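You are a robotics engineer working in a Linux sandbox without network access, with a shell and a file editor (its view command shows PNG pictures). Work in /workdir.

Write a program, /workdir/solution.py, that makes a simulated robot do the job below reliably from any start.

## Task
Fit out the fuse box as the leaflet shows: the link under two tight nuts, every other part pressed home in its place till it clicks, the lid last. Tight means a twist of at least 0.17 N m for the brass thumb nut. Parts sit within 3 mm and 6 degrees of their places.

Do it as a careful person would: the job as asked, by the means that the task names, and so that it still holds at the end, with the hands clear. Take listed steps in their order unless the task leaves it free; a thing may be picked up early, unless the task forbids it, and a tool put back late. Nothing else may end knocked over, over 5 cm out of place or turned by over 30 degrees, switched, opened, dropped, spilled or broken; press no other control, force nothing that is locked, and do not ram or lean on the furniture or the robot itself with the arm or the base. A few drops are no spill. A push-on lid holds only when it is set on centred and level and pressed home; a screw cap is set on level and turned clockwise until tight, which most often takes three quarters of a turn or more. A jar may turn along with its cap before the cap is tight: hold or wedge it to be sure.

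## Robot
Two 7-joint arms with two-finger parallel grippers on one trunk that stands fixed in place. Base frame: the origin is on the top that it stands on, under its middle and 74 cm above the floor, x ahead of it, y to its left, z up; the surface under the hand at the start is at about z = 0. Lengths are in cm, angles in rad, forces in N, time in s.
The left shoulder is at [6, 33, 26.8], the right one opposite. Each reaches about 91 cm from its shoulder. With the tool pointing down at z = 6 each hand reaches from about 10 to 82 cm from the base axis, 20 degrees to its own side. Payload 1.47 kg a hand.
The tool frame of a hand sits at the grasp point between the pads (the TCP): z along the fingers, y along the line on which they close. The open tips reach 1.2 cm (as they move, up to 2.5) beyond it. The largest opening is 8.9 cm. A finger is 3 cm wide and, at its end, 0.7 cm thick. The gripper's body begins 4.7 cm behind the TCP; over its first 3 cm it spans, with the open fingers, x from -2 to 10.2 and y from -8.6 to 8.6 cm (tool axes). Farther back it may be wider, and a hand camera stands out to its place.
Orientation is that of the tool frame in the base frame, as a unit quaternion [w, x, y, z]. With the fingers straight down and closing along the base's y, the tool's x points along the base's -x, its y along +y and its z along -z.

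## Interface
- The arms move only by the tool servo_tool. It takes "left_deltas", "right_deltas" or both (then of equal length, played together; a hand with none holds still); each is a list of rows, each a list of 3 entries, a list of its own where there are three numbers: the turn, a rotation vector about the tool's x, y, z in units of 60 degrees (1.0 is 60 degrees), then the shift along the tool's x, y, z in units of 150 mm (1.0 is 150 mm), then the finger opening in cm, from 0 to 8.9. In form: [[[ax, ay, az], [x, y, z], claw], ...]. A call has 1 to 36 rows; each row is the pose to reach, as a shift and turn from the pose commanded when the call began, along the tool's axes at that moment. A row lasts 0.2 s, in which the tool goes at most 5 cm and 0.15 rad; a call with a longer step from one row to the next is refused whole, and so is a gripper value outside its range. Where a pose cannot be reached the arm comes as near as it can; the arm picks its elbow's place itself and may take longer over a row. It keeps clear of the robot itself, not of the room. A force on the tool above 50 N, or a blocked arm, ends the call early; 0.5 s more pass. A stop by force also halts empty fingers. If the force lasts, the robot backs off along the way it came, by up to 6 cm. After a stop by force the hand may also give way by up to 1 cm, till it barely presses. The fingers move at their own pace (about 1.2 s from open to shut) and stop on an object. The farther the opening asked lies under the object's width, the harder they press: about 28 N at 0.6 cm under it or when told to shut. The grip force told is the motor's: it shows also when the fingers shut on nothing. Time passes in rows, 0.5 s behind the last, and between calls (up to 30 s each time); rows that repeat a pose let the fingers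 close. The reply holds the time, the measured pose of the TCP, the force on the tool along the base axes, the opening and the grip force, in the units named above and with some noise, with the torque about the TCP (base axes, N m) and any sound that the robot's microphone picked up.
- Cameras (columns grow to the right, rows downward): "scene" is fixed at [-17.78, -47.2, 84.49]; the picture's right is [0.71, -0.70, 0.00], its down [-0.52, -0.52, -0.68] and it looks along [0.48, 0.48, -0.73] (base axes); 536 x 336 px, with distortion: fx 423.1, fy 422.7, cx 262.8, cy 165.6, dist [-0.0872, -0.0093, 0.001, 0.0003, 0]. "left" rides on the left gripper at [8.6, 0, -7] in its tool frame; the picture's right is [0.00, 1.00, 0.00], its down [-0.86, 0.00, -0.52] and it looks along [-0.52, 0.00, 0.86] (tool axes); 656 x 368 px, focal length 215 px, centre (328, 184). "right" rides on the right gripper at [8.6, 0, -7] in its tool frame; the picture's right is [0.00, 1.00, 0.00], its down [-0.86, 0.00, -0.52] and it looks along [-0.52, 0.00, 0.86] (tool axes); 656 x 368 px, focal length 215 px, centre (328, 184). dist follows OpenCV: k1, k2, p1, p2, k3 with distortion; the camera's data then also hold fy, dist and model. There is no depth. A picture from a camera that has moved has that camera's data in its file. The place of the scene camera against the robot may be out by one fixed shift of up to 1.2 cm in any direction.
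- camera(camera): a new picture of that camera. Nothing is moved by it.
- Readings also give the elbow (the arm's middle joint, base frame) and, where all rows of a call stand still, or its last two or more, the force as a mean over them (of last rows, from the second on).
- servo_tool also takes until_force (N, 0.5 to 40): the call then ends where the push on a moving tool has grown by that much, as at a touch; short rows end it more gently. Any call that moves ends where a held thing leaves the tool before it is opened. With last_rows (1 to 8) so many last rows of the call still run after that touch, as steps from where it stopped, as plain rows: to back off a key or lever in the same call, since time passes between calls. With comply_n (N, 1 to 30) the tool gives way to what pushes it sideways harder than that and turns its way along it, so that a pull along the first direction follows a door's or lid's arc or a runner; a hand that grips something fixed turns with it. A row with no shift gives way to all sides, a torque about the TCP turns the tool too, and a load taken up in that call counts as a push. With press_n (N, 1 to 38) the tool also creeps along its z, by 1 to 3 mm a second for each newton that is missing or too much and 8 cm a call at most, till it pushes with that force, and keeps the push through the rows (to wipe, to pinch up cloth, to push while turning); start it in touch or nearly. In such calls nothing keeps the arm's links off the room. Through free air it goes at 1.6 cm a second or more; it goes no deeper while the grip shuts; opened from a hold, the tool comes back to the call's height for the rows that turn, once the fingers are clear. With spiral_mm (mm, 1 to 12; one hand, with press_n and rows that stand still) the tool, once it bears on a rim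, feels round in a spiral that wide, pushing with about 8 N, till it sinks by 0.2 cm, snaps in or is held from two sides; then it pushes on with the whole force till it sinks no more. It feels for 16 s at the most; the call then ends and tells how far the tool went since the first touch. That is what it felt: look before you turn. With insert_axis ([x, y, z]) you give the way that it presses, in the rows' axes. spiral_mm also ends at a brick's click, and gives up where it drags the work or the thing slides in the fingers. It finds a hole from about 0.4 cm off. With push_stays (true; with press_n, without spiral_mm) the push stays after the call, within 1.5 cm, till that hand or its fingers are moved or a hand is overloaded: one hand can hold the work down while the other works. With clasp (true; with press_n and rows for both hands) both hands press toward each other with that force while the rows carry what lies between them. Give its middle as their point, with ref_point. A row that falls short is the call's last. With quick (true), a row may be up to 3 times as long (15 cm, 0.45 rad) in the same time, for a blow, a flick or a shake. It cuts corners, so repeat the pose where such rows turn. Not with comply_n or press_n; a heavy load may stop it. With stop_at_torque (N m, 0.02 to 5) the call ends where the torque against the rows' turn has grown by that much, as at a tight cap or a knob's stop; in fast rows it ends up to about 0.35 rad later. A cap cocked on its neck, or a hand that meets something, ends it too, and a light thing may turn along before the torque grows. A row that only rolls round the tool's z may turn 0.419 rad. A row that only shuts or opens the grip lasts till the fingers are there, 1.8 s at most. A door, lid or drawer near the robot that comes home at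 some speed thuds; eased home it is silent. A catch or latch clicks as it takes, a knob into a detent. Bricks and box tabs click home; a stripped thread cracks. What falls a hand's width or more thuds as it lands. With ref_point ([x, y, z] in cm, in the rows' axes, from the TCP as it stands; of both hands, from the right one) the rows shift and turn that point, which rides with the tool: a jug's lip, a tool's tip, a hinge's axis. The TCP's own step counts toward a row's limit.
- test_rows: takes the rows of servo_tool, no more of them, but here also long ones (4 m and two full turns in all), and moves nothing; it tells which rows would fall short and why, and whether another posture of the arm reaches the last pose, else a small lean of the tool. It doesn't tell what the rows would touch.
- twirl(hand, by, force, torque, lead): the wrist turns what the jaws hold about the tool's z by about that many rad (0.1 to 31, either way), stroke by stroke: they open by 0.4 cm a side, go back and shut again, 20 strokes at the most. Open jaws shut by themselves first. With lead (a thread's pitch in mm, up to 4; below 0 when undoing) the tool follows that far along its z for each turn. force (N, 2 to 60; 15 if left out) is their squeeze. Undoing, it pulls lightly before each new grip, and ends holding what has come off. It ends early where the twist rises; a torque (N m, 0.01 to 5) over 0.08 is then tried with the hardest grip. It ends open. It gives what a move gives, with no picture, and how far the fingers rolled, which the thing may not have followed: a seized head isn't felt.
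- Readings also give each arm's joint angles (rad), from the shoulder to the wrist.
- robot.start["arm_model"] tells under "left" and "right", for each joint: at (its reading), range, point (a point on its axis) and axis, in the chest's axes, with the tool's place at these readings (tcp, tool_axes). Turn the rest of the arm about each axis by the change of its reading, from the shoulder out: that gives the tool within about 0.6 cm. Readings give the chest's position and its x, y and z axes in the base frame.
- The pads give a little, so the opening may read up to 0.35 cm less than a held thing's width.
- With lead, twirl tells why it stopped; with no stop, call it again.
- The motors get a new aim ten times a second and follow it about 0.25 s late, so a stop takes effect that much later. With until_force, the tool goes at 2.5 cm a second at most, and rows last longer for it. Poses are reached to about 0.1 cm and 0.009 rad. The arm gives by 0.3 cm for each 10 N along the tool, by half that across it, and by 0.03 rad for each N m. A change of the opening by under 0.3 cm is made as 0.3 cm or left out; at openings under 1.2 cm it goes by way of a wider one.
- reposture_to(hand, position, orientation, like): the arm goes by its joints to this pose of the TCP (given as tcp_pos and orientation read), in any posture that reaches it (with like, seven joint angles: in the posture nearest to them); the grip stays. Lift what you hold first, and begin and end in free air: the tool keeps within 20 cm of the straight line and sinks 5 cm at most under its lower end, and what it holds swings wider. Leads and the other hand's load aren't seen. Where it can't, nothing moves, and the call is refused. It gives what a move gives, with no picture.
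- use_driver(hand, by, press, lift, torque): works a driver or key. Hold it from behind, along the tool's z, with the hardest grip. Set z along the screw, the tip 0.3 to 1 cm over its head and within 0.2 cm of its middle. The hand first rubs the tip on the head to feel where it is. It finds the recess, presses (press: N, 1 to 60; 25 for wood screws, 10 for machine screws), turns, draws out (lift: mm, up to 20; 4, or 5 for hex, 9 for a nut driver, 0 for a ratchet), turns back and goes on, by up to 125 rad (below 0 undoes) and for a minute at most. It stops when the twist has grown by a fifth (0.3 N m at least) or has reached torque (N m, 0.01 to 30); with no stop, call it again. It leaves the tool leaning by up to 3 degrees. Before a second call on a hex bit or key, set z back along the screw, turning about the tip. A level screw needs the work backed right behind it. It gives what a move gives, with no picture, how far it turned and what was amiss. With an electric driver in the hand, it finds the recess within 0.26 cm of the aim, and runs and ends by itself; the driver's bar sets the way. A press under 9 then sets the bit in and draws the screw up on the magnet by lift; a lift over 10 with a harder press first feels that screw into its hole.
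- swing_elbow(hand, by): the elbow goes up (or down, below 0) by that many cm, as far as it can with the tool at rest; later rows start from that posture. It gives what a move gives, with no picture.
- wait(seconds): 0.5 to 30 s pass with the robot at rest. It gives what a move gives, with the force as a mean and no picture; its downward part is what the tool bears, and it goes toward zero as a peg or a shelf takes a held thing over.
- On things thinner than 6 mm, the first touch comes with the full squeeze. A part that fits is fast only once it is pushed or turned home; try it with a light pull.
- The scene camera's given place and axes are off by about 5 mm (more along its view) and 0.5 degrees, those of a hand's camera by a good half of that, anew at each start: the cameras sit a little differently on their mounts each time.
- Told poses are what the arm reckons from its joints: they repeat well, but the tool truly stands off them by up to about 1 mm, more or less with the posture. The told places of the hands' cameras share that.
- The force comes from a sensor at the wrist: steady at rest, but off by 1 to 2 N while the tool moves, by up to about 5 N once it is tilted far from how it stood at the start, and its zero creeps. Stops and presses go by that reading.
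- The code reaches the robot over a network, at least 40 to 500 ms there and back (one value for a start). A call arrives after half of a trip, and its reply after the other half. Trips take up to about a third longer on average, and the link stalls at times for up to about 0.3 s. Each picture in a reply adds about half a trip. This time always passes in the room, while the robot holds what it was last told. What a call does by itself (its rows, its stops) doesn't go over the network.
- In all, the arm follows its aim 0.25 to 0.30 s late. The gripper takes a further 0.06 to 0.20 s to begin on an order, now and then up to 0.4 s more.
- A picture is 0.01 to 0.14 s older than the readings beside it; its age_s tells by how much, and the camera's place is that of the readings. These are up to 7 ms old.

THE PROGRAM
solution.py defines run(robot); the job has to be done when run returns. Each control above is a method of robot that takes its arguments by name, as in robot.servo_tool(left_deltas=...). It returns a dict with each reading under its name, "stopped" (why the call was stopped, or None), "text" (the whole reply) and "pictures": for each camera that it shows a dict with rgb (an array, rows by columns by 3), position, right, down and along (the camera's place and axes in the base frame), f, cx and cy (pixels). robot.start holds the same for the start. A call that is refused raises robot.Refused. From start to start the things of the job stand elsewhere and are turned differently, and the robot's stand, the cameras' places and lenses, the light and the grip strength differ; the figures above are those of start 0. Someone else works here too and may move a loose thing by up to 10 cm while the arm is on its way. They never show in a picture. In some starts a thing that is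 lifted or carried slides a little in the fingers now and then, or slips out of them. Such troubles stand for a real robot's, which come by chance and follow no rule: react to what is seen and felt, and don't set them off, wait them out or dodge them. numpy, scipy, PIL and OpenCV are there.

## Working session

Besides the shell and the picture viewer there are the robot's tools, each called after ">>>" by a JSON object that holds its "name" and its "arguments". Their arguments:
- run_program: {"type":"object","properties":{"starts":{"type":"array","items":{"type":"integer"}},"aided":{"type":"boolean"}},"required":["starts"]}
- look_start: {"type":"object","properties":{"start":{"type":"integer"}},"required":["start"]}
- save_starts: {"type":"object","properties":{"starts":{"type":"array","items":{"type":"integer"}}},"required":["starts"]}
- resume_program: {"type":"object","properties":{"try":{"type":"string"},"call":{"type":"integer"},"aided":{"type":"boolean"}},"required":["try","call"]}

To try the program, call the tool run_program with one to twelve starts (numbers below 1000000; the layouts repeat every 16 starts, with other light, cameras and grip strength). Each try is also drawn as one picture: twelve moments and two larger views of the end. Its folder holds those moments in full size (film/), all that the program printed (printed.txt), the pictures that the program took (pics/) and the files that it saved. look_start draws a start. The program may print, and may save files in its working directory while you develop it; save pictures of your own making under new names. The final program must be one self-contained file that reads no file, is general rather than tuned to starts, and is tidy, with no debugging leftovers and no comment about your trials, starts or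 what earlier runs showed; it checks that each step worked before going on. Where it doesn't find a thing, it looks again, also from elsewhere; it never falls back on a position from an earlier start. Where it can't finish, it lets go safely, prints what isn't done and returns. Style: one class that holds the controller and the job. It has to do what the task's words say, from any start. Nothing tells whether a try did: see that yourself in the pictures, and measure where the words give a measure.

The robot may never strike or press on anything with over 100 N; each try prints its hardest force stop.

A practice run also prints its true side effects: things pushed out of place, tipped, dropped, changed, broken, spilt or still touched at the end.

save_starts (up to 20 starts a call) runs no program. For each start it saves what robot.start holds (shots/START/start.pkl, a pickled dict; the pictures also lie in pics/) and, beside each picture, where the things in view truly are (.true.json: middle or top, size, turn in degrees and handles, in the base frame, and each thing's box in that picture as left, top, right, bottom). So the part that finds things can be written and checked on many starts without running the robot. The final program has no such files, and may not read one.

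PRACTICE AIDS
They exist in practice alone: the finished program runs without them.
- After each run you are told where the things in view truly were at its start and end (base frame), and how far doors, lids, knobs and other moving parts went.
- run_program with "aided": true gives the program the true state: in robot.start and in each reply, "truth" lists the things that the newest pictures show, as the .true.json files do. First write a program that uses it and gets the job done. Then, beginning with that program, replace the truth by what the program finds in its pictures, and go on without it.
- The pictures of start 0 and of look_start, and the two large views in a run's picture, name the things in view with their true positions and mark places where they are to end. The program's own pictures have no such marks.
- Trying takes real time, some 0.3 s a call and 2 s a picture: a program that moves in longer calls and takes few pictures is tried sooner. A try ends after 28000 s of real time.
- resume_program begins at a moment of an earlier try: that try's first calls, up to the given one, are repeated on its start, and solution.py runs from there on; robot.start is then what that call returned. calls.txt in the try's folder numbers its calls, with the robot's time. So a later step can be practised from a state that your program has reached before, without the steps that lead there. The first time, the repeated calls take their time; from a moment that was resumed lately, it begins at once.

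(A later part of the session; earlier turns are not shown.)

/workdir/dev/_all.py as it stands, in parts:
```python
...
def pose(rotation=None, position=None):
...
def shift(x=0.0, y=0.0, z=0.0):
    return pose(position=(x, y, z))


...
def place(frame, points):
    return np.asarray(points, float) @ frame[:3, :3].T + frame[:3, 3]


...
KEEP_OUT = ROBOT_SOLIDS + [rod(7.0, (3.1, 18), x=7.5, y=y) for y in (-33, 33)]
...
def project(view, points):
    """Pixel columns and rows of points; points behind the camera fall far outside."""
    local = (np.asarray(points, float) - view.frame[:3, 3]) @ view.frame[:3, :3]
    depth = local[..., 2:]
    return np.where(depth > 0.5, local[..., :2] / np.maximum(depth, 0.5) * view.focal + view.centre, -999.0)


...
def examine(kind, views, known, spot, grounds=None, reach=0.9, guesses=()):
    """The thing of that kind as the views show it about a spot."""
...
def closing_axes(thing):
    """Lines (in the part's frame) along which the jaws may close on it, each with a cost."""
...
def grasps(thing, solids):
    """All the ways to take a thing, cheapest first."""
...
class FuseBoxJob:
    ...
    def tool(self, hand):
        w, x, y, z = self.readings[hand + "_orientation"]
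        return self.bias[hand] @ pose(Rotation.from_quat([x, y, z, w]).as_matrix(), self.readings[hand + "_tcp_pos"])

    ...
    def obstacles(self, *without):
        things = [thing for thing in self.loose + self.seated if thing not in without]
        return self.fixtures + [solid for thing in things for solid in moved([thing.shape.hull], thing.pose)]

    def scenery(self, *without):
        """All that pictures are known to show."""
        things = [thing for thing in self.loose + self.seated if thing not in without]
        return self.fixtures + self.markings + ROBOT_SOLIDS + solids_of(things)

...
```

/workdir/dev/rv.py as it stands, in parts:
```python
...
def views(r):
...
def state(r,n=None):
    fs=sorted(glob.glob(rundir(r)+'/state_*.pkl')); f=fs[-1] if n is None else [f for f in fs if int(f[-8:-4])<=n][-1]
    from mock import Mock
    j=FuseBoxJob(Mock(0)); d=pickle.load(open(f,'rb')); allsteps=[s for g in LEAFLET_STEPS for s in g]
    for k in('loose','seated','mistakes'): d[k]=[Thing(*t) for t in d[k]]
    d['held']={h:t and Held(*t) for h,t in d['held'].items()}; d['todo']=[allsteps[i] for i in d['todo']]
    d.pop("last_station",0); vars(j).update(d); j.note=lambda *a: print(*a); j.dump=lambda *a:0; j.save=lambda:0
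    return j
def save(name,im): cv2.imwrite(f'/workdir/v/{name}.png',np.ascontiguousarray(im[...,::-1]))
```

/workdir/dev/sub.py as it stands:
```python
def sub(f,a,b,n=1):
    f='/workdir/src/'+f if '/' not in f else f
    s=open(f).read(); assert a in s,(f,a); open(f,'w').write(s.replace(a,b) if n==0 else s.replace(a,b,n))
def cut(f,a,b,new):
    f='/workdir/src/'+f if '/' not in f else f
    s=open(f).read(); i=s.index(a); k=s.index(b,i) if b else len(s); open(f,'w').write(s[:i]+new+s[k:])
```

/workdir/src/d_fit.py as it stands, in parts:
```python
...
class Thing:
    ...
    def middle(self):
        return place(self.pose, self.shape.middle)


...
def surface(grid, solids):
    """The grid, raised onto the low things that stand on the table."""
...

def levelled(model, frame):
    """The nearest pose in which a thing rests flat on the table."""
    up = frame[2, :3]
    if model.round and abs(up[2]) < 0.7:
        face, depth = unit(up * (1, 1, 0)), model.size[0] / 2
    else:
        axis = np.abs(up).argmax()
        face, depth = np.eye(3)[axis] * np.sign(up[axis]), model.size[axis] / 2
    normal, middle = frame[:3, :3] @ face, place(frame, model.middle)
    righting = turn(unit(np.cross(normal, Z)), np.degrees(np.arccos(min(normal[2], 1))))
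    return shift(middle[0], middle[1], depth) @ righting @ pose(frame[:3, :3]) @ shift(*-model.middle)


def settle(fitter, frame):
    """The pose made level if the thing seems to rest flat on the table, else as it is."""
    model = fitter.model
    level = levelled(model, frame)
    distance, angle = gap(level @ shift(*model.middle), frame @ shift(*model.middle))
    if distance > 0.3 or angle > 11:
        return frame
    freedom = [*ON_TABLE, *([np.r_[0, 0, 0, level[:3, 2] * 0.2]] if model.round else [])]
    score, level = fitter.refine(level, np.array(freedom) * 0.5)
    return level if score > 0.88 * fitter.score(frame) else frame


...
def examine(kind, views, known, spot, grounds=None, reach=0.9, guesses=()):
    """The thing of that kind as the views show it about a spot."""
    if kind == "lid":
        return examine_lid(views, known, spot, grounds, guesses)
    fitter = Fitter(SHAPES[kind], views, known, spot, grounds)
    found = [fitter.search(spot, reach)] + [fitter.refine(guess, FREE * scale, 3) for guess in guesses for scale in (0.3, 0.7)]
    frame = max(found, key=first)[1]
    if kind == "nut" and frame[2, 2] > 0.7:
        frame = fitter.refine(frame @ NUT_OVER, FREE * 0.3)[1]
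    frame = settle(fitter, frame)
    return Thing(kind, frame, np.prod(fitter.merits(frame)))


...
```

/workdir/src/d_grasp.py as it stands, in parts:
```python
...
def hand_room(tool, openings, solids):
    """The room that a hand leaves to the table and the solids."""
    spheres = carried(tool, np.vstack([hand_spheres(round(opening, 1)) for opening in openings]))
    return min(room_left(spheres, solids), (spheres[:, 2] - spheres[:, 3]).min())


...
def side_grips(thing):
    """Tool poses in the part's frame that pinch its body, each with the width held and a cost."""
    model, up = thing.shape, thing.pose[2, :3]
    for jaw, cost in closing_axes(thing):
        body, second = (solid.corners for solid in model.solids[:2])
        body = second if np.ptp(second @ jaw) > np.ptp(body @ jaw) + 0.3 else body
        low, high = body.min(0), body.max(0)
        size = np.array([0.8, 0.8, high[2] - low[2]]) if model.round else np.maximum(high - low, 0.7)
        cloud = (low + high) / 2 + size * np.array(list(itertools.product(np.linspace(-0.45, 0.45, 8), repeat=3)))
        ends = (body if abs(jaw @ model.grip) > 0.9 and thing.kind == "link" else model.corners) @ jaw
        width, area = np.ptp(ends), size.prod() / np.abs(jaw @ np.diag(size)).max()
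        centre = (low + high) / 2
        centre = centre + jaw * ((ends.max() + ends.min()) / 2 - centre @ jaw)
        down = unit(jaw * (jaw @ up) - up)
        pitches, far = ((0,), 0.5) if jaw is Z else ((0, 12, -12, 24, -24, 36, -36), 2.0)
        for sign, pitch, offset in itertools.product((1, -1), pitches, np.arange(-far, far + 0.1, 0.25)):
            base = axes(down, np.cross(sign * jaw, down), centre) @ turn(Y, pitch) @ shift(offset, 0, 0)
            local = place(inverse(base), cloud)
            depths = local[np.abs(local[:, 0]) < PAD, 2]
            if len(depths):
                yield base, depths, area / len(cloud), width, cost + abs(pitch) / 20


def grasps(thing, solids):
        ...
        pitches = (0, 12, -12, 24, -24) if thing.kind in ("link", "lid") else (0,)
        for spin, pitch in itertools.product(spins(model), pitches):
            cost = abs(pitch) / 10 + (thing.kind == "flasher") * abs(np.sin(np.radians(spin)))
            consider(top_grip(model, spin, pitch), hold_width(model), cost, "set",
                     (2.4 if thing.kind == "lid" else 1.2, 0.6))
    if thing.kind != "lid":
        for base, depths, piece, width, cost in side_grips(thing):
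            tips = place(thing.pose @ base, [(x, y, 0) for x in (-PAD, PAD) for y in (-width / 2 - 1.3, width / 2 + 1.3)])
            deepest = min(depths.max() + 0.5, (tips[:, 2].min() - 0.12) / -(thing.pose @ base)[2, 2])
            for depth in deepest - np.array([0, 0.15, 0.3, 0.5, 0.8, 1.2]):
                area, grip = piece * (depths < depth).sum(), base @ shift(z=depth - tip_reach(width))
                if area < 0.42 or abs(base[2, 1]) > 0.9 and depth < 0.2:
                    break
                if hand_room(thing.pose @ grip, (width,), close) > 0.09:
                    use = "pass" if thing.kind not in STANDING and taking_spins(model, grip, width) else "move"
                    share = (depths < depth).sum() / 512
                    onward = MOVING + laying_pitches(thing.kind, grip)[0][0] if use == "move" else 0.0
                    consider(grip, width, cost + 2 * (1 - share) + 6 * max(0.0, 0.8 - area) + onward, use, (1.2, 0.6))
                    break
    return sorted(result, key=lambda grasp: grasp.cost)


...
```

```bash
cd /workdir && ./lg 042 89 | sed -n 9,14p; cat > /tmp/b3.py <<'EOF'
from rv import *
np.set_printoptions(precision=2,suppress=True,linewidth=200)
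j=state('042_start89',993); print(j.box[:3,3], j.racks[0].pose[:3,3])
V={v.n:v for v in views('042_start89')}; print(sorted(V))
vs=[V[n] for n in sorted(V) if 1022<=n<=1031][-2:]
j.loose=[t for t in j.loose if t.kind!='red fuse']
T=examine('red fuse',vs,j.scenery(),np.array([35.86,-5.2,0.88])); print(T.pose,T.middle)
ims=[]
for v in vs:
    im=v.rgb.copy(); p=project(v,T.middle).astype(int); ims.append(cv2.resize(im[max(0,p[1]-60):p[1]+60,p[0]-100:p[0]+100],(640,384),interpolation=cv2.INTER_CUBIC))
save('m',np.hstack(ims))
for g in grasps(T,j.obstacles(T)+KEEP_OUT)[:12]: print(g.use,round(g.cost,1),g.width,g.tool[:3,3],g.tool[:3,2],g.tool[:3,1])
print(closing_axes(T))
EOF
./py /tmp/b3.py
```

```text
[1059 t2297] review red fuse red fuse 0.34 0.30 [36.06 -5.99 0.78] [-0.3 0.95 0.03]
[1063 t2307] review red fuse red fuse 0.36 0.42 [36.06 -5.99 0.8 ] [-0.33 0.94 0.02]
[1063 t2307] grasp red fuse right move 9.13 4.58 [36.09 -6.49 2.62] [-0.02 0. -1. ]
[1073 t2329] aside red fuse [18.02 2.35 0.91] [-0.31 0. -0.95] [0.48 1.6 ]
[1086 t2356] review red fuse red fuse 0.24 0.23 [18.09 3.95 0.43] [ 0. 1. -0.]
[1086 t2356] grasp red fuse left pass 1.71 4.04 [18.09 4.83 2.6 ] [-0. 0. -1.]
[35.    8.03  0.01] [ 30.92 -18.98   1.66]
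[999, 1003, 1014, 1018, 1021, 1027, 1031, 1042, 1046, 1048, 1055, 1059, 1063, 1083, 1086, 1097, 1098, 1110, 1111]
[[-0.02 -0.   -1.   37.55]
 [-0.91 -0.41  0.02 -5.24]
 [-0.41  0.91  0.01  0.87]
 [ 0.    0.    0.    1.  ]] [35.86 -5.2   0.88]
[(array([1., 0., 0.]), 0.0), (array([0., 0., 1.]), 2.0)]
```

View /workdir/v/m.png

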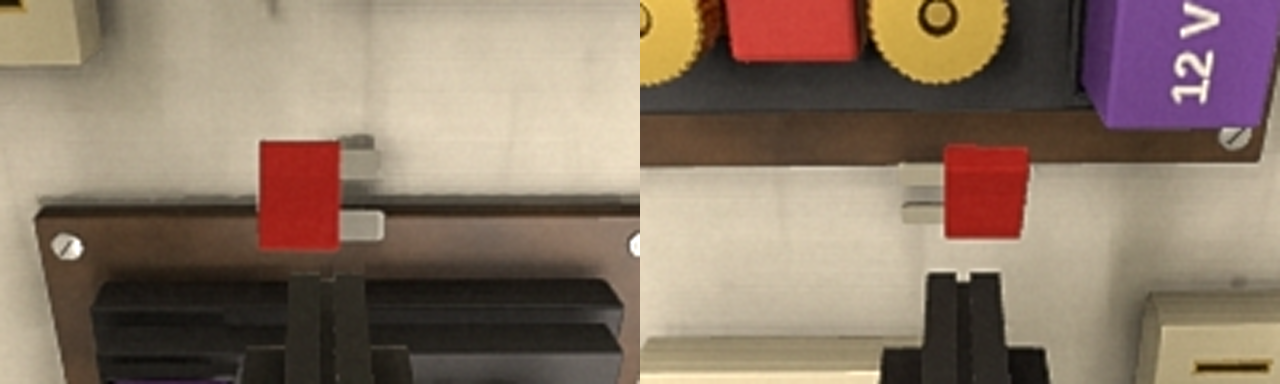

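```bash
cd /workdir && cat > /tmp/e1.py <<'EOF'
from sub import *
sub('d_fit.py','''def levelled(model, frame):
    """The nearest pose in which a thing rests flat on the table."""''','''def levelled(model, frame, floor=0.0):
    """The nearest pose in which a thing rests flat on a level floor."""''')
sub('d_fit.py','shift(middle[0], middle[1], depth) @','shift(middle[0], middle[1], floor + depth) @')
sub('d_fit.py','''def settle(fitter, frame):
    """The pose made level if the thing seems to rest flat on the table, else as it is."""
    model = fitter.model
    level = levelled(model, frame)
''','''def settle(fitter, frame, known):
    """The pose made level if the thing seems to rest flat on the table or a known solid, else as it is."""
    model = fitter.model
    level = levelled(model, frame, surface(place(frame, model.middle) * (1, 1, 0), known)[2])
''')
sub('d_fit.py','frame = settle(fitter, frame)','frame = settle(fitter, frame, known)')
sub('d_grasp.py','((0,), 0.5) if jaw is Z','((0, 12, -12, 24, -24), 0.5) if jaw is Z')
sub('d_grasp.py','''            deepest = min(depths.max() + 0.5, (tips[:, 2].min() - 0.12) / -(thing.pose @ base)[2, 2])
            for depth in deepest - np.array([0, 0.15, 0.3, 0.5, 0.8, 1.2]):
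                area''','''            depth = min(depths.max() + 0.5, (tips[:, 2].min() - 0.12) / -(thing.pose @ base)[2, 2])
            for _ in range(6):
                area''')
sub('d_grasp.py','''                if hand_room(thing.pose @ grip, (width,), close) > 0.09:
''','''                room = hand_room(thing.pose @ grip, (width,), close)
                if room > 0.09:
''')
sub('d_grasp.py','''use, (1.2, 0.6))
                    break
''','''use, (1.2, 0.6))
                    break
                depth -= max(0.06, 0.12 - room)
''')
EOF
./py /tmp/e1.py; ./mk; cat >> /tmp/b3.py <<'EOF'
vs=[V[999],V[1003]]; T=examine('red fuse',vs,j.scenery(),np.array([35.4,-4.05,1.2])); print(T.middle,T.pose[2,:3])
t0=time.time()
for g in grasps(T,j.obstacles(T)+KEEP_OUT)[:4]: print(g.use,round(g.cost,1),g.width,g.tool[:3,3],g.tool[:3,2],g.tool[:3,1])
print(time.time()-t0)
EOF
./py /tmp/b3.py | tail -19; cat dev/p5.py
```

```text
2261 solution.py
[35.    8.03  0.01] [ 30.92 -18.98   1.66]
[999, 1003, 1014, 1018, 1021, 1027, 1031, 1042, 1046, 1048, 1055, 1059, 1063, 1083, 1086, 1097, 1098, 1110, 1111]
[[-0.02 -0.   -1.   37.55]
 [-0.91 -0.41  0.02 -5.24]
 [-0.41  0.91  0.01  0.87]
 [ 0.    0.    0.    1.  ]] [35.86 -5.2   0.88]
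move 9.9 3.38 [35.86 -5.86  2.98] [ 0.    0.41 -0.91] [-1.    0.02  0.01]
move 9.9 3.38 [35.86 -5.86  2.98] [ 0.    0.41 -0.91] [ 1.   -0.02 -0.01]
move 10.5 3.38 [35.87 -5.59  2.98] [ 0.    0.41 -0.91] [-1.    0.02  0.01]
move 10.5 3.38 [35.87 -5.59  2.98] [ 0.    0.41 -0.91] [ 1.   -0.02 -0.01]
[(array([1., 0., 0.]), 0.0), (array([0., 0., 1.]), 2.0)]
[35.39 -4.07  1.24] [ 0.  1. -0.]
0.18944954872131348
from rv import *
from mock import *
np.set_printoptions(precision=1,suppress=True,linewidth=200)
steps=[s for g in LEAFLET_STEPS for s in g]
for r in sys.argv[1:]:
    j=state(r,62); j.note=lambda *a:0; t0=time.time(); o=[]
    for h in HANDS: j.robot.set(h,parking(h),j.posture(h,parking(h)))
    j.readings=j.robot.r
    for s in steps:
        things=[t for t in j.loose if t.kind==s.kind]
        if not things: o.append(s.kind+' MISSING'); continue
        p=j.best_grasp(things,s); t=p[1] if p else things[0]
        if not p or p[0].cost>5:
            d=None if p else j.plan_drag(t)
            o.append(f'{s.kind}{t.middle}:'+(f'{p[0].hand[0]} {p[0].use} {p[0].cost:.1f}' if p else f'NONE drag={d and d[2]}'))
        j.loose.remove(t); j.seated.append(Thing(s.kind,j.box@s.seat))
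    print(r,j.box[:2,3],f'{time.time()-t0:.0f}s',' | '.join(o))
```

```bash
cd /workdir; ls; wc -l src/*.py; cat mk; cat dev/x_run.py; cat dev/x_dev.py
```

```text
__pycache__
cl
dev
lg
mk
pics
py
runs
sb
shots
solution.py
src
start0
v
   374 src/a_geom.py
   116 src/b_models.py
   164 src/c_views.py
   390 src/d_fit.py
   154 src/d_grasp.py
   294 src/e_motion.py
   200 src/f_look.py
   569 src/g_work.py
  2261 total
#!/usr/bin/env bash
cd /workdir; cat src/*.py "$@" > solution.py; python3 -m py_compile solution.py && wc -l solution.py


def run(robot):
    dev_job(robot).run()
    def note(self, *items):
        import numpy as np
        np.set_printoptions(precision=2,suppress=True,linewidth=200)
        f=lambda x: f'{x:.2f}' if isinstance(x,float) else str(np.array(x)) if isinstance(x,tuple) and x and isinstance(x[0],float) else str(x)
        print(f'[{self.robot.count} t{self.readings.get("time",0):.0f}]',*map(f,items),file=self.log,flush=True)

    def dump(self, name, *items):
        import pickle
        def slim(x):
            if isinstance(x,list): return [slim(y) for y in x]
            if isinstance(x,Thing): return (x.kind,x.pose)
            if hasattr(x,'rgb'): return {k:v for k,v in vars(x).items() if k not in('tone','open','maps')}|{'white':self.white[x.hand]}
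            return x
        pickle.dump(slim(list(items)),open(f'{name}_{self.robot.count:04d}.pkl','wb'))

    def save(self):
        import pickle
        d={k:v for k,v in vars(self).items() if k not in('robot','log','readings','picture','threaded')}
        for k in('loose','seated','mistakes'): d[k]=[(t.kind,t.pose,t.merit) for t in d[k]]
        d['held']={h:t and (t.kind,t.pose,t.width,t.use) for h,t in d['held'].items()}
        allsteps=[s for g in LEAFLET_STEPS for s in g]; d['todo']=[i for i,s in enumerate(allsteps) if any(s is t for t in d['todo'])]
        pickle.dump(d,open(f'state_{self.robot.count:04d}.pkl','wb'))

    def load(self,path):
        import pickle
        d=pickle.load(open(path,'rb')); allsteps=[s for g in LEAFLET_STEPS for s in g]
        for k in('loose','seated','mistakes'): d[k]=[Thing(*t) for t in d[k]]
        d['held']={h:t and Held(*t) for h,t in d['held'].items()}; d['todo']=[allsteps[i] for i in d['todo']]
        d.pop('last_station',0); vars(self).update(d)


class Counting:
    def __init__(s,robot,count=0):
        s.r=robot; s.Refused=robot.Refused; s.start=robot.start; s.count=count; s.truth=[]; s.cf=open('calls.pkl','wb')
    def near(s,T,tool=None,p=None):
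        t=min(s.truth,key=lambda t:np.linalg.norm(np.array(t['centre'])-T[:3,3]),default=None)
        if tool is not None: return t and ('err',((p-t['centre'])@tool[:3,:3]).round(2).tolist(),t['tilt'])
        return t and (t['name'],t['centre'],t['yaw'],t['tilt'])
    def __getattr__(s,n):
        def f(**k):
            try: r=getattr(s.r,n)(**k)
            except s.Refused as e:
                s.job.note('REFUSED',n,str(e)[:200],k.get('hand'),k.get('position')); raise
            s.count+=1
            import pickle; pickle.dump((s.count,n,k,{a:b for a,b in r.items() if a not in('pictures','truth')},dict(s.job.aim),dict(s.job.bias)),s.cf); s.cf.flush()
            if 'truth' in r and n=='camera': s.truth=r['truth']
            if r.get('stopped') and not('as was asked' in r['stopped'] or 'amount asked' in r['stopped']): s.job.note('STOPPED',n,r['stopped'])
            return r
        return f


def dev_job(robot,state=None):
    import pickle
    R=Counting(robot,int(state[-8:-4]) if state else 0)
    if state: R.start={**pickle.load(open('/workdir/shots/0/start.pkl','rb')),**robot.start}
    j=FuseBoxJob(R); j.log=open('log.txt','w'); R.job=j
    plain=j.picture; vf=open('views.pkl','wb')
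    def picture(hand):
        v=plain(hand); v.n=R.count
        pickle.dump({k:x for k,x in vars(v).items() if k not in('tone','open','maps','rgb')}|{'white':j.white[hand],'truth':R.truth},vf); vf.flush()
        return v
    j.picture=picture
    if state: j.load(state)
    return j
```

```bash
cd /workdir; cat src/a_geom.py src/b_models.py
```

```text
"""Fit out the fuse box with two arms.

Loose parts lie on their sides. One hand picks a part up by its edges and hands it to the
other, which takes it by its top and presses it into its socket. Everything is found by fitting
solid models to pictures of the hand cameras, which are calibrated on the box at the start.

Lengths are in cm. A pose is a 4 x 4 matrix. A part's own frame has its origin in the middle of
its top, z toward its pins and x along its socket's slots.
"""
import contextlib
import functools
import itertools
from types import SimpleNamespace

import cv2
import numpy as np
from scipy.optimize import least_squares
from scipy.spatial.transform import Rotation

HANDS = ("left", "right")
SIDE = {"left": 1.0, "right": -1.0}
OTHER = {"left": "right", "right": "left"}
X, Y, Z = np.eye(3)
WIDE = 8.9


# ---------------------------------------------------------------------------------- poses

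def pose(rotation=None, position=None):
    result = np.eye(4)
    if rotation is not None:
        result[:3, :3] = rotation
    if position is not None:
        result[:3, 3] = position
    return result


def shift(x=0.0, y=0.0, z=0.0):
    return pose(position=(x, y, z))


def turn(axis, degrees):
    return pose(cv2.Rodrigues(np.asarray(axis, float) * np.radians(degrees))[0])


def nudge(change):
    """The pose made of a shift and a rotation vector."""
    return pose(cv2.Rodrigues(np.array(change[3:6], float))[0], change[:3])


def inverse(frame):
    return pose(frame[:3, :3].T, -frame[:3, :3].T @ frame[:3, 3])


def place(frame, points):
    return np.asarray(points, float) @ frame[:3, :3].T + frame[:3, 3]


def unit(vector):
    vector = np.asarray(vector, float)
    return vector / np.maximum(np.linalg.norm(vector, axis=-1, keepdims=True), 1e-9)


def axes(z_axis, x_hint, position=None):
    """The pose with this z whose x is as near to the hint as it can be."""
    z_axis = unit(z_axis)
    y_axis = unit(np.cross(z_axis, x_hint))
    return pose(np.column_stack([np.cross(y_axis, z_axis), y_axis, z_axis]), position)


def rotation_vector(frame):
    return Rotation.from_matrix(frame[:3, :3]).as_rotvec()


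def gap(first, second):
    """Distance and angle (degrees) between two poses."""
    cosine = (np.trace(first[:3, :3].T @ second[:3, :3]) - 1) / 2
    return np.linalg.norm(first[:3, 3] - second[:3, 3]), np.degrees(np.arccos(np.clip(cosine, -1, 1)))


def within(first, second, distance, degrees):
    return max(np.divide(gap(first, second), (distance, degrees))) < 1


def line(start, end, step):
    """Poses at even steps on the straight way from one pose to another, as many as one call takes at most."""
    change = inverse(start) @ end
    change = np.r_[change[:3, 3], rotation_vector(change)]
    count = min(34, int(max(np.linalg.norm(change[:3]) / step, np.linalg.norm(change[3:]) / 0.13)) + 1)
    return [start @ nudge(change * i / count) for i in range(1, count + 1)]


DOWN = turn(Y, 180)
CAMERA = shift(8.6, 0, -7) @ axes((-0.518, 0, 0.855), Y)


def upright(position, yaw=0.0, pitch=0.0):
    """A tool pose with the fingers down; pitch swings them forward, away from the camera."""
    return shift(*position) @ turn(Z, yaw) @ turn(Y, -pitch) @ DOWN


def heading(tool):
    """The yaw with which upright gives a pose like this one."""
    return np.degrees(np.arctan2(-tool[0, 1], tool[1, 1]))


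def looking_at(target, distance, yaw, slant):
    """The tool pose whose camera sees the target from that far, slanted from straight above."""
    tool = upright(target, yaw, slant - 31.2)
    return shift(*(-tool[:3, :3] @ (CAMERA[:3, 3] + distance * CAMERA[:3, 2]))) @ tool


# --------------------------------------------------------------------------------- solids

def prism(outline, z_range, material=None, smooth=False):
    """A convex solid along z over a counterclockwise outline."""
    outline = np.asarray(outline, float)
    sides = np.roll(outline, -1, axis=0) - outline
    normals = unit(np.column_stack([sides[:, 1], -sides[:, 0], np.zeros(len(sides))]))
    offsets = np.r_[(normals[:, :2] * outline).sum(1), -z_range[0], z_range[1]]
    corners = np.vstack([np.column_stack([outline, np.full(len(outline), z)]) for z in z_range])
    return SimpleNamespace(normals=np.vstack([normals, -Z, Z]), offsets=offsets, corners=corners,
                           material=material, smooth=smooth)


def block(x_range, y_range, z_range, material=None):
    (x0, x1), (y0, y1) = sorted(x_range), sorted(y_range)
    return prism([(x0, y0), (x1, y0), (x1, y1), (x0, y1)], sorted(z_range), material)


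def slab(width, depth, z_range, material=None, x=0.0, y=0.0):
    return block((x - width / 2, x + width / 2), (y - depth / 2, y + depth / 2), z_range, material)


def rod(radius, z_range, material=None, x=0.0, y=0.0, sides=16):
    angles = np.arange(sides) * 2 * np.pi / sides
    outline = np.column_stack([x + radius * np.cos(angles), y + radius * np.sin(angles)])
    return prism(outline, z_range, material, smooth=True)


def moved(solids, frame):
    result = []
    for solid in solids:
        normals = solid.normals @ frame[:3, :3].T
        result.append(SimpleNamespace(
            normals=normals, offsets=solid.offsets + normals @ frame[:3, 3],
            corners=place(frame, solid.corners), material=solid.material, smooth=solid.smooth))
    return result


def clearance(points, solids):
    """For each point, a lower bound of its distance to the solids (below 0 inside one)."""
    result = np.full(len(points), 99.0)
    for solid in solids:
        result = np.minimum(result, (points @ solid.normals.T - solid.offsets).max(1))
    return result


def hidden(points, eye, solids):
    """Whether an opaque solid lies between the eye and each point."""
    rays = points - eye
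    limit = 1 - 0.03 / np.linalg.norm(rays, axis=1)
    result = np.zeros(len(points), bool)
    for solid in (solid for solid in solids if solid.material != "clear"):
        rate = rays @ solid.normals.T
        rate[np.abs(rate) < 1e-9] = 1e-9
        cut = (solid.offsets - solid.normals @ eye) / rate
        enter = np.where(rate < 0, cut, 0).max(1)
        leave = np.where(rate > 0, cut, np.inf).min(1)
        result |= (enter < leave) & (enter < limit)
    return result


def spaced(start, end, step):
    """The middles of equal pieces of a line, and the length of one piece."""
    length = np.linalg.norm(end - start)
    count = max(1, round(length / step))
    return start + (end - start) * ((np.arange(count) + 0.5) / count)[:, None], length / count


def face_samples(solid, step):
    """Rows of point, normal and area that cover a prism."""
    count = len(solid.corners) // 2
    low, high = solid.corners[:count], solid.corners[count:]
    rows = []
    for i in range(count):
        spots, width = spaced(low[i], low[(i + 1) % count], step)
        rises, height = spaced(np.zeros(3), high[i] - low[i], step)
        rows += [[*(p + rise), *solid.normals[i], width * height] for p in spots for rise in rises]
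    least, size = low.min(0), np.ptp(low, axis=0)
    spots, width = spaced(least, least + X * size[0], step)
    across, depth = spaced(np.zeros(3), Y * size[1], step)
    for point in (p + offset for p in spots for offset in across):
        if (solid.normals[:count] @ point < solid.offsets[:count]).all():
            rows.append([*point, *-Z, width * depth])
            rows.append([*(point + high[0] - low[0]), *Z, width * depth])
    return np.array(rows)


def edge_samples(solid, step):
    """Rows of point, direction, both faces' normals, length and sharpness along a prism's edges."""
    count = len(solid.corners) // 2
    low, high = solid.corners[:count], solid.corners[count:]
    rows = []
    for i in range(count):
        j = (i + 1) % count
        for start, end, other, sharp in ((low[i], low[j], -Z, True), (high[i], high[j], Z, True),
                                         (low[j], high[j], solid.normals[j], not solid.smooth)):
            spots, length = spaced(start, end, step)
            rows += [[*p, *unit(end - start), *solid.normals[i], *other, length, sharp] for p in spots]
    return np.array(rows)


def shape(solids, step=0.4, **properties):
    """A model of a thing: its solids, with samples of their outer faces and edges."""
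    faces, edges, materials = [], [], []
    for solid in solids:
        others = [other for other in solids if other is not solid]
        rows = face_samples(solid, step)
        faces.append(rows[clearance(rows[:, :3], others) > 0.01])
        rows = edge_samples(solid, step)
        alike = [other for other in others if other.material == solid.material]
        edges.append(rows[(clearance(rows[:, :3], alike) > 0.02) & (clearance(rows[:, :3], others) > -0.005)])
        materials += [solid.material] * len(faces[-1])
    corners = np.vstack([solid.corners for solid in solids])
    low, high = corners.min(0), corners.max(0)
    return SimpleNamespace(solids=solids, faces=np.vstack(faces), edges=np.vstack(edges), materials=materials,
                           corners=corners, middle=(low + high) / 2, size=high - low,
                           hull=block(*zip(low, high)), **properties)


# ------------------------------------------------------------------------------ the robot

def tip_reach(opening):
    """How far the fingertips reach beyond the TCP; they swing on links."""
    return np.sqrt(5.5 ** 2 - (opening / 2 - 0.9) ** 2) - 3.0


def finger_solids(opening):
    inner, tip = opening / 2, tip_reach(opening)
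    pieces = ((1.5, 0.0, 0.7, 0.0, 5.2), (0.65, 0.7, 1.3, 0.9, 4.2), (1.5, 0.4, 1.9, 3.9, 6.0),
              (1.0, 1.2, 3.5, 5.0, 8.0))
    return [block((-half, half), (side * (inner + y0), side * (inner + y1)), (tip - z0, tip - z1), "black")
            for side in (-1, 1) for half, y0, y1, z0, z1 in pieces]


def hand_solids(opening):
    return finger_solids(opening) + [slab(4.0, 7.0, (-7.7, -4.7)), slab(7.0, 11.0, (-15.0, -7.7)),
                                     slab(3.6, 3.6, (-10.2, -6.2), x=9.3)]


@functools.cache
def hand_spheres(opening):
    """Rows of centre and radius that cover a hand, finely at the fingertips."""
    inner, tip = opening / 2, tip_reach(opening)
    rows = []
    for side in (-1, 1):
        rows += [(x, side * (inner + y), tip - z, 0.0) for x in np.linspace(-1.5, 1.5, 7) for y in (0, 0.35, 0.7)
                 for z in (0, 0.45, 0.9, 1.5, 2.2, 3.0)]
        rows += [(x, side * (inner + 1.3), tip - z, 0.0) for x in (-0.65, 0, 0.65) for z in (0.9, 1.5, 2.2, 3.0)]
        rows += [(x, side * (inner + 1.1), tip - 4.6, 0.8) for x in (-0.8, 0.8)]
        rows += [(0, side * (inner + 2.6), tip - 6.1, 1.1), (0, side * (inner / 2 + 5), -6.8, 1.8),
                 (0, side * 1.5, -6.7, 2.1), (0, side * 2.0, -10.5, 3.9), (0, side * 5.0, -16.5, 2.0)]
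    rows += [(9.2, 0, -8.0, 2.4), (6.5, 0, -10.8, 1.3), (-5.2, 0, -10.5, 2.4),
             (0, 0, -15, 4.3), (0, 0, -20, 4.5), (0, 0, -25, 5.0)]
    return np.array(rows)


def body_spheres(opening):
    """The spheres of a hand without its fingertips."""
    spheres = hand_spheres(round(opening, 1))
    return spheres[spheres[:, 3] > 0]


def arm_chain(model, chest):
    """An arm's joints in the base frame."""
    low, high = np.array(model["range"]).T
    joint_axes = unit(model["axis"])
    return SimpleNamespace(
        at=np.array(model["at"]), low=low + 0.08, high=high - 0.08, axes=joint_axes,
        points=np.array(model["point"]) + chest, cross=np.cross(np.eye(3), joint_axes[:, None]),
        tool=axes(model["tool_axes"][2], model["tool_axes"][0], np.array(model["tcp"]) + chest))


def forward(chain, angles):
    """The tool's pose, and each joint's point and axis."""
    change = (angles - chain.at)[:, None, None]
    turns = np.eye(3) + np.sin(change) * chain.cross + (1 - np.cos(change)) * chain.cross @ chain.cross
    rotation, position = np.eye(3), np.zeros(3)
    points, joint_axes = np.empty((7, 3)), np.empty((7, 3))
    for i in range(7):
        points[i], joint_axes[i] = rotation @ chain.points[i] + position, rotation @ chain.axes[i]
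        rotation = rotation @ turns[i]
        position = points[i] - rotation @ chain.points[i]
    return pose(rotation, position) @ chain.tool, points, joint_axes


def converge(chain, target, angles, slack=0.0, elbow_up=0.0):
    """Damped least squares toward the target, with the joints' ranges widened by slack; the angles and what is left."""
    low, high = chain.low - slack, chain.high + slack
    for _ in range(40):
        tool, points, joint_axes = forward(chain, angles)
        error = np.r_[(target[:3, 3] - tool[:3, 3]) / 30, rotation_vector(target @ inverse(tool))]
        jacobian = np.vstack([np.cross(joint_axes, tool[:3, 3] - points).T / 30, joint_axes.T])
        free = np.ones(7)
        for _ in range(2):
            active = jacobian * free
            solver = active.T @ np.linalg.inv(active @ active.T + 3e-4 * np.eye(6))
            wish = -elbow_up * angles * (np.arange(7) == 2) * free
            step = solver @ (error - active @ wish) + wish
            free = free * ~(((angles >= high) & (step > 0)) | ((angles <= low) & (step < 0)))
        angles = np.clip(angles + step * min(1.0, 0.5 / max(np.abs(step).max(), 1e-9)), low, high)
        if np.abs(step).max() < 3e-3:
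            break
    return angles, np.linalg.norm(error)


def posture(chain, side, target):
    """Joint angles with the elbow up that reach the target, or None."""
    wrist = place(target, (0, 0, -22)) - chain.points[0]
    angles = np.array([-side * np.arctan2(wrist[1], wrist[0]), 0.0, 0.0, 1.9, 0.0, 1.2, 0.0])
    roll = forward(chain, angles)[0][:3, :3].T @ target[:3, 0]
    angles[6] = side * -np.arctan2(roll[1], roll[0])
    wrist_only = np.eye(7)[6]
    angles, _ = converge(chain, target, angles, 9 * wrist_only, 0.5)
    angles[6] = np.clip((angles[6] + np.pi) % (2 * np.pi) - np.pi, chain.low[6] + 0.05, chain.high[6] - 0.05)
    angles, error = converge(chain, target, angles, -0.05 * wrist_only, 0.5)
    return angles if error < 4e-3 else None


def pieces(chain, start, end):
    """Postures that cut an even turning of the joints into pieces in which the tool goes fairly straight."""
    for count in (1, 2, 3, 4):
        path = np.array([forward(chain, angles)[0][:3, 3] for angles in np.linspace(start, end, 4 * count + 1)])
        straight = np.vstack([np.linspace(one, two, 4, endpoint=False) for one, two in zip(path[::4], path[4::4])])
        bulge = path[:-1] - straight
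        if np.linalg.norm(bulge, axis=1).max() < 15 and bulge[:, 2].min() > -3.5:
            break
    return np.linspace(start, end, count + 1)[1:]


def strain(angles):
    """How cramped a posture is: 0 unless the arm leans far back, folds up or twists its elbow aside."""
    return np.maximum(0, [-0.8 - angles[1], angles[3] - 2.95, abs(angles[2]) - 0.3]) @ (4, 10, 2)


def arm_spheres(chain, angles):
    """Spheres over the upper arm, and spheres over the forearm and wrist."""
    _, points, _ = forward(chain, angles)
    upper = [(*(points[1] + share * (points[3] - points[1])), 7.5) for share in (0, 0.33, 0.66, 1)]
    fore = [(*(points[3] + share * (points[4] - points[3])), 7.0) for share in (0.25, 0.5, 0.75, 1)]
    return np.array(upper), np.array(fore)


def sphere_gap(first, second):
    distances = np.linalg.norm(first[:, None, :3] - second[None, :, :3], axis=2)
    return (distances - first[:, None, 3] - second[None, :, 3]).min()


def carried(frame, spheres):
    return np.column_stack([place(frame, spheres[:, :3]), spheres[:, 3]])


def room_left(spheres, solids):
    """The least distance of the spheres from the solids."""
    return (clearance(spheres[:, :3], solids) - spheres[:, 3]).min()


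ROBOT_SOLIDS = [rod(5.2, (0, 11)), slab(14.0, 5.0, (7, 12), x=-1.5), slab(14.0, 5.0, (10, 80), x=-5.0)] + [
    solid for y in (-33, 33)
    for solid in (rod(6.6, (0, 1.5), x=6, y=y), rod(5.0, (0, 18), x=6, y=y), slab(8, 6, (0, 6), x=-1, y=y))]
KEEP_OUT = ROBOT_SOLIDS + [rod(7.0, (3.1, 18), x=7.5, y=y) for y in (-33, 33)]


# ------------------------------------------------------------------- the box and its parts

FLOOR = 3.53
FUSE_SOCKETS = [(x, 8.8 - 2.4 * i) for x in (0.3, -4.5) for i in range(6)]
RELAY_SOCKETS = [(4.7, 8.0 - 4.0 * i) for i in range(5)]
STUDS = [(0.42, -7.38), (-4.58, -7.38)]
SLOTS = np.array([(x, y, FLOOR, 1.3) for x, y in FUSE_SOCKETS]
                 + [(x, y + side, FLOOR, 1.1) for x, y in RELAY_SOCKETS for side in (-0.8, 0.8)])
BOX_SOLIDS = [slab(18.0, 24.9, (0, 0.8), "plate"), slab(14.8, 21.1, (0, 2.45), "black"),
              slab(13.8, 20.0, (0, 3.5), "black"), block((-6.3, 6.5), (-4.1, 9.8), (0, 4.1), "black"),
              block((2.9, 6.5), (-9.8, 9.8), (0, 4.1), "black")] + [
    solid for x, y in STUDS for solid in (rod(0.85, (0, 4.6), "black", x, y), rod(0.3, (0, 6.15), "gold", x, y))]
BOX_MARKINGS = ([slab(2 * half + 0.3, 0.7, (3.4, FLOOR), None, x, y) for x, y, _, half in SLOTS]
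                + [slab(1.3, 7.0, (0.7, 0.82), None, x=-8.2)]
                + [rod(0.45, (0.7, 0.9), None, x, y) for x in (-8.1, 8.1) for y in (-11.5, 11.5)])
TABLE = block((-50, 150), (-150, 150), (-5, 0))
WALL = block((39.5, 60), (-150, 150), (0, 150))

# Hue (degrees), saturation and brightness against the lit table, each with its spread.
COLOURS = {
    "table": (240, 110, 0.02, 0.035, 0.85, 0.26),
    "white": (240, 110, 0.03, 0.035, 0.95, 0.32),
    "silver": (240, 110, 0.04, 0.05, 0.98, 0.42),
    "black": (240, 110, 0.08, 0.10, 0.25, 0.38),
    "grey": (218, 12, 0.11, 0.04, 0.50, 0.18),
    "clear": (227, 15, 0.055, 0.025, 0.95, 0.18),
    "cream": (48, 8, 0.12, 0.05, 0.92, 0.26),
    "plate": (24, 8, 0.28, 0.12, 0.39, 0.30),
    "gold": (45, 3, 0.50, 0.13, 0.88, 0.42),
    "copper": (21, 3, 0.45, 0.08, 0.85, 0.32),
    "brown": (20, 4, 0.45, 0.13, 0.48, 0.28),
    "purple": (266, 6, 0.49, 0.10, 0.70, 0.28),
    "red": (2, 3, 0.71, 0.12, 0.68, 0.30),
    "orange": (25, 3, 0.80, 0.11, 0.85, 0.22),
    "yellow": (48, 3, 0.82, 0.10, 0.92, 0.20),
    "green": (139, 6, 0.58, 0.11, 0.58, 0.22),
    "blue": (221, 5, 0.70, 0.11, 0.76, 0.22),
}


def part(solids, marks, grip, depth, rolls=(0,), step=0.4):
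    """A part whose first solid is its body; set in, it is held along the axis grip, that deep from its top."""
    return shape(solids, step, marks=marks, grip=grip, depth=depth, rolls=rolls, round=solids[0].smooth)


def blades(start, material):
    return [slab(0.8, 0.1, (start, start + 1.24), material, x=x) for x in (-0.8, 0.8)]


def pins(start):
    return [slab(0.64, 0.1, (start, start + 1.12), "gold", x, y) for x in (-0.65, 0.65) for y in (-0.8, 0.8)]


SHAPES = {
    **{f"{colour} fuse": part([slab(2.84, 0.86, (0, 2.14), colour)] + blades(2.14, "silver"), (colour,), Y, 0.9)
       for colour in ("red", "orange", "yellow", "green", "blue")},
    **{f"{colour} relay": part([slab(2.75, 2.75, (0, 2.55), colour)] + pins(2.55), (colour, "gold"), X, 1.1, (0, 90))
       for colour in ("brown", "white", "black", "purple")},
    "flasher": part([rod(1.4, (0, 2.45), "silver"), rod(1.42, (2.45, 2.85), "black")] + pins(2.85),
                    ("silver", "gold"), X, 1.2, (0, 45, 90, 135)),
    "puller": part([slab(1.5, 0.8, (0, 2.13), "white"), slab(2.85, 0.9, (2.13, 2.83), "white")] + blades(2.83, "white"),
                   ("white",), Y, 1.3),
    "link": part([slab(2.1, 1.7, (0, 1.38), "red"), slab(4.0, 1.35, (1.38, 1.58), "copper")]
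                 + [rod(0.96, (1.37, 1.59), "copper", x) for x in (-2.5, 2.5)]
                 + [rod(0.35, (1.35, 1.61), None, x) for x in (-2.5, 2.5)], ("copper",), Y, 1.2),
    "nut": part([rod(1.12, (0, 1.12), "gold"), rod(0.66, (1.11, 1.5), "gold"), rod(0.3, (-0.01, 1.51))],
                ("gold",), Y, 0.9, step=0.25),
    "lid": part([slab(1.44, 5.9, (0, 1.7), "grey"), slab(14.25, 20.6, (1.7, 6.6), "clear")], ("grey",), X, 1.45, step=0.6),
}
HANDLE = shape([slab(1.44, 5.9, (0, 1.7))], 0.4)
PALE = ("white relay", "flasher", "puller")
STANDING = ("link", "nut", "lid")


class Step:
    """A part's place: its kind, and its pose in the box's frame when its body rests at that height."""

    def __init__(self, kind, x, y, base):
        model = SHAPES[kind]
        length = model.size[2] if kind in STANDING else max(
            solid.corners[:, 2].max() for solid in model.solids if np.ptp(solid.corners[:, 1]) > 0.5)
        self.kind, self.seat = kind, shift(x, y, base + length) @ DOWN


def row(kinds, sockets):
    return [Step(kind, *socket, 3.62) for kind, socket in zip(kinds, sockets) if kind]


# The leaflet's steps in their order; each row of sockets runs from left to right.
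LEAFLET_STEPS = [
    [Step("link", *np.mean(STUDS, axis=0), 4.6)],
    [Step("nut", *stud, 4.9) for stud in STUDS],
    row(("brown relay", "white relay", "flasher", "black relay", "purple relay"), RELAY_SOCKETS),
    row(("red fuse", "yellow fuse", "green fuse", "blue fuse", "orange fuse", "puller"), FUSE_SOCKETS[:6]),
    row(("green fuse", "orange fuse", None, "yellow fuse", "red fuse", "blue fuse"), FUSE_SOCKETS[6:]),
    [Step("lid", 0.0, 0.0, 2.45)],
]


def rack_shape(width, depth, places, sides, length, kinds):
    """A rack with the places at which parts of some kinds may stand in its slots."""
    return shape([slab(width, depth, (0, 1.65), "cream")]
                 + [slab(length, 0.3, (-0.01, 1.0), None, x, y + side) for x, y in places for side in sides],
                 0.7, places=places, kinds=kinds)


# What stands about the box: each shape with its usual pose in the box's frame.
RACKS = [(rack_shape(10.0, 16.8, list(itertools.product((-2.5, 2.5), np.arange(-7, 7.1, 2.8))), (0,), 2.6,
                     ("fuse", "puller")), shift(-4.1, -27.0, 1.65) @ DOWN),
         (rack_shape(4.4, 23.0, [(0, 4.6 * i) for i in range(-2, 3)], (-0.8, 0.8), 2.2, ("relay", "flasher")),
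          shift(8.9, -28.5, 1.65) @ DOWN)]
LEAFLET = (shape([slab(18.0, 42.2, (0, 0.05), "white", x=-9.5), slab(6.9, 9.6, (-0.02, 0.04), "black", -5.0, -13.4)], 1.0),
           shift(18.6, 0, 0) @ turn(Y, -59.5) @ DOWN)
LEAFLET_STAND = block((-32, 0), (-21.4, 21.4), (-0.1, 14))
```

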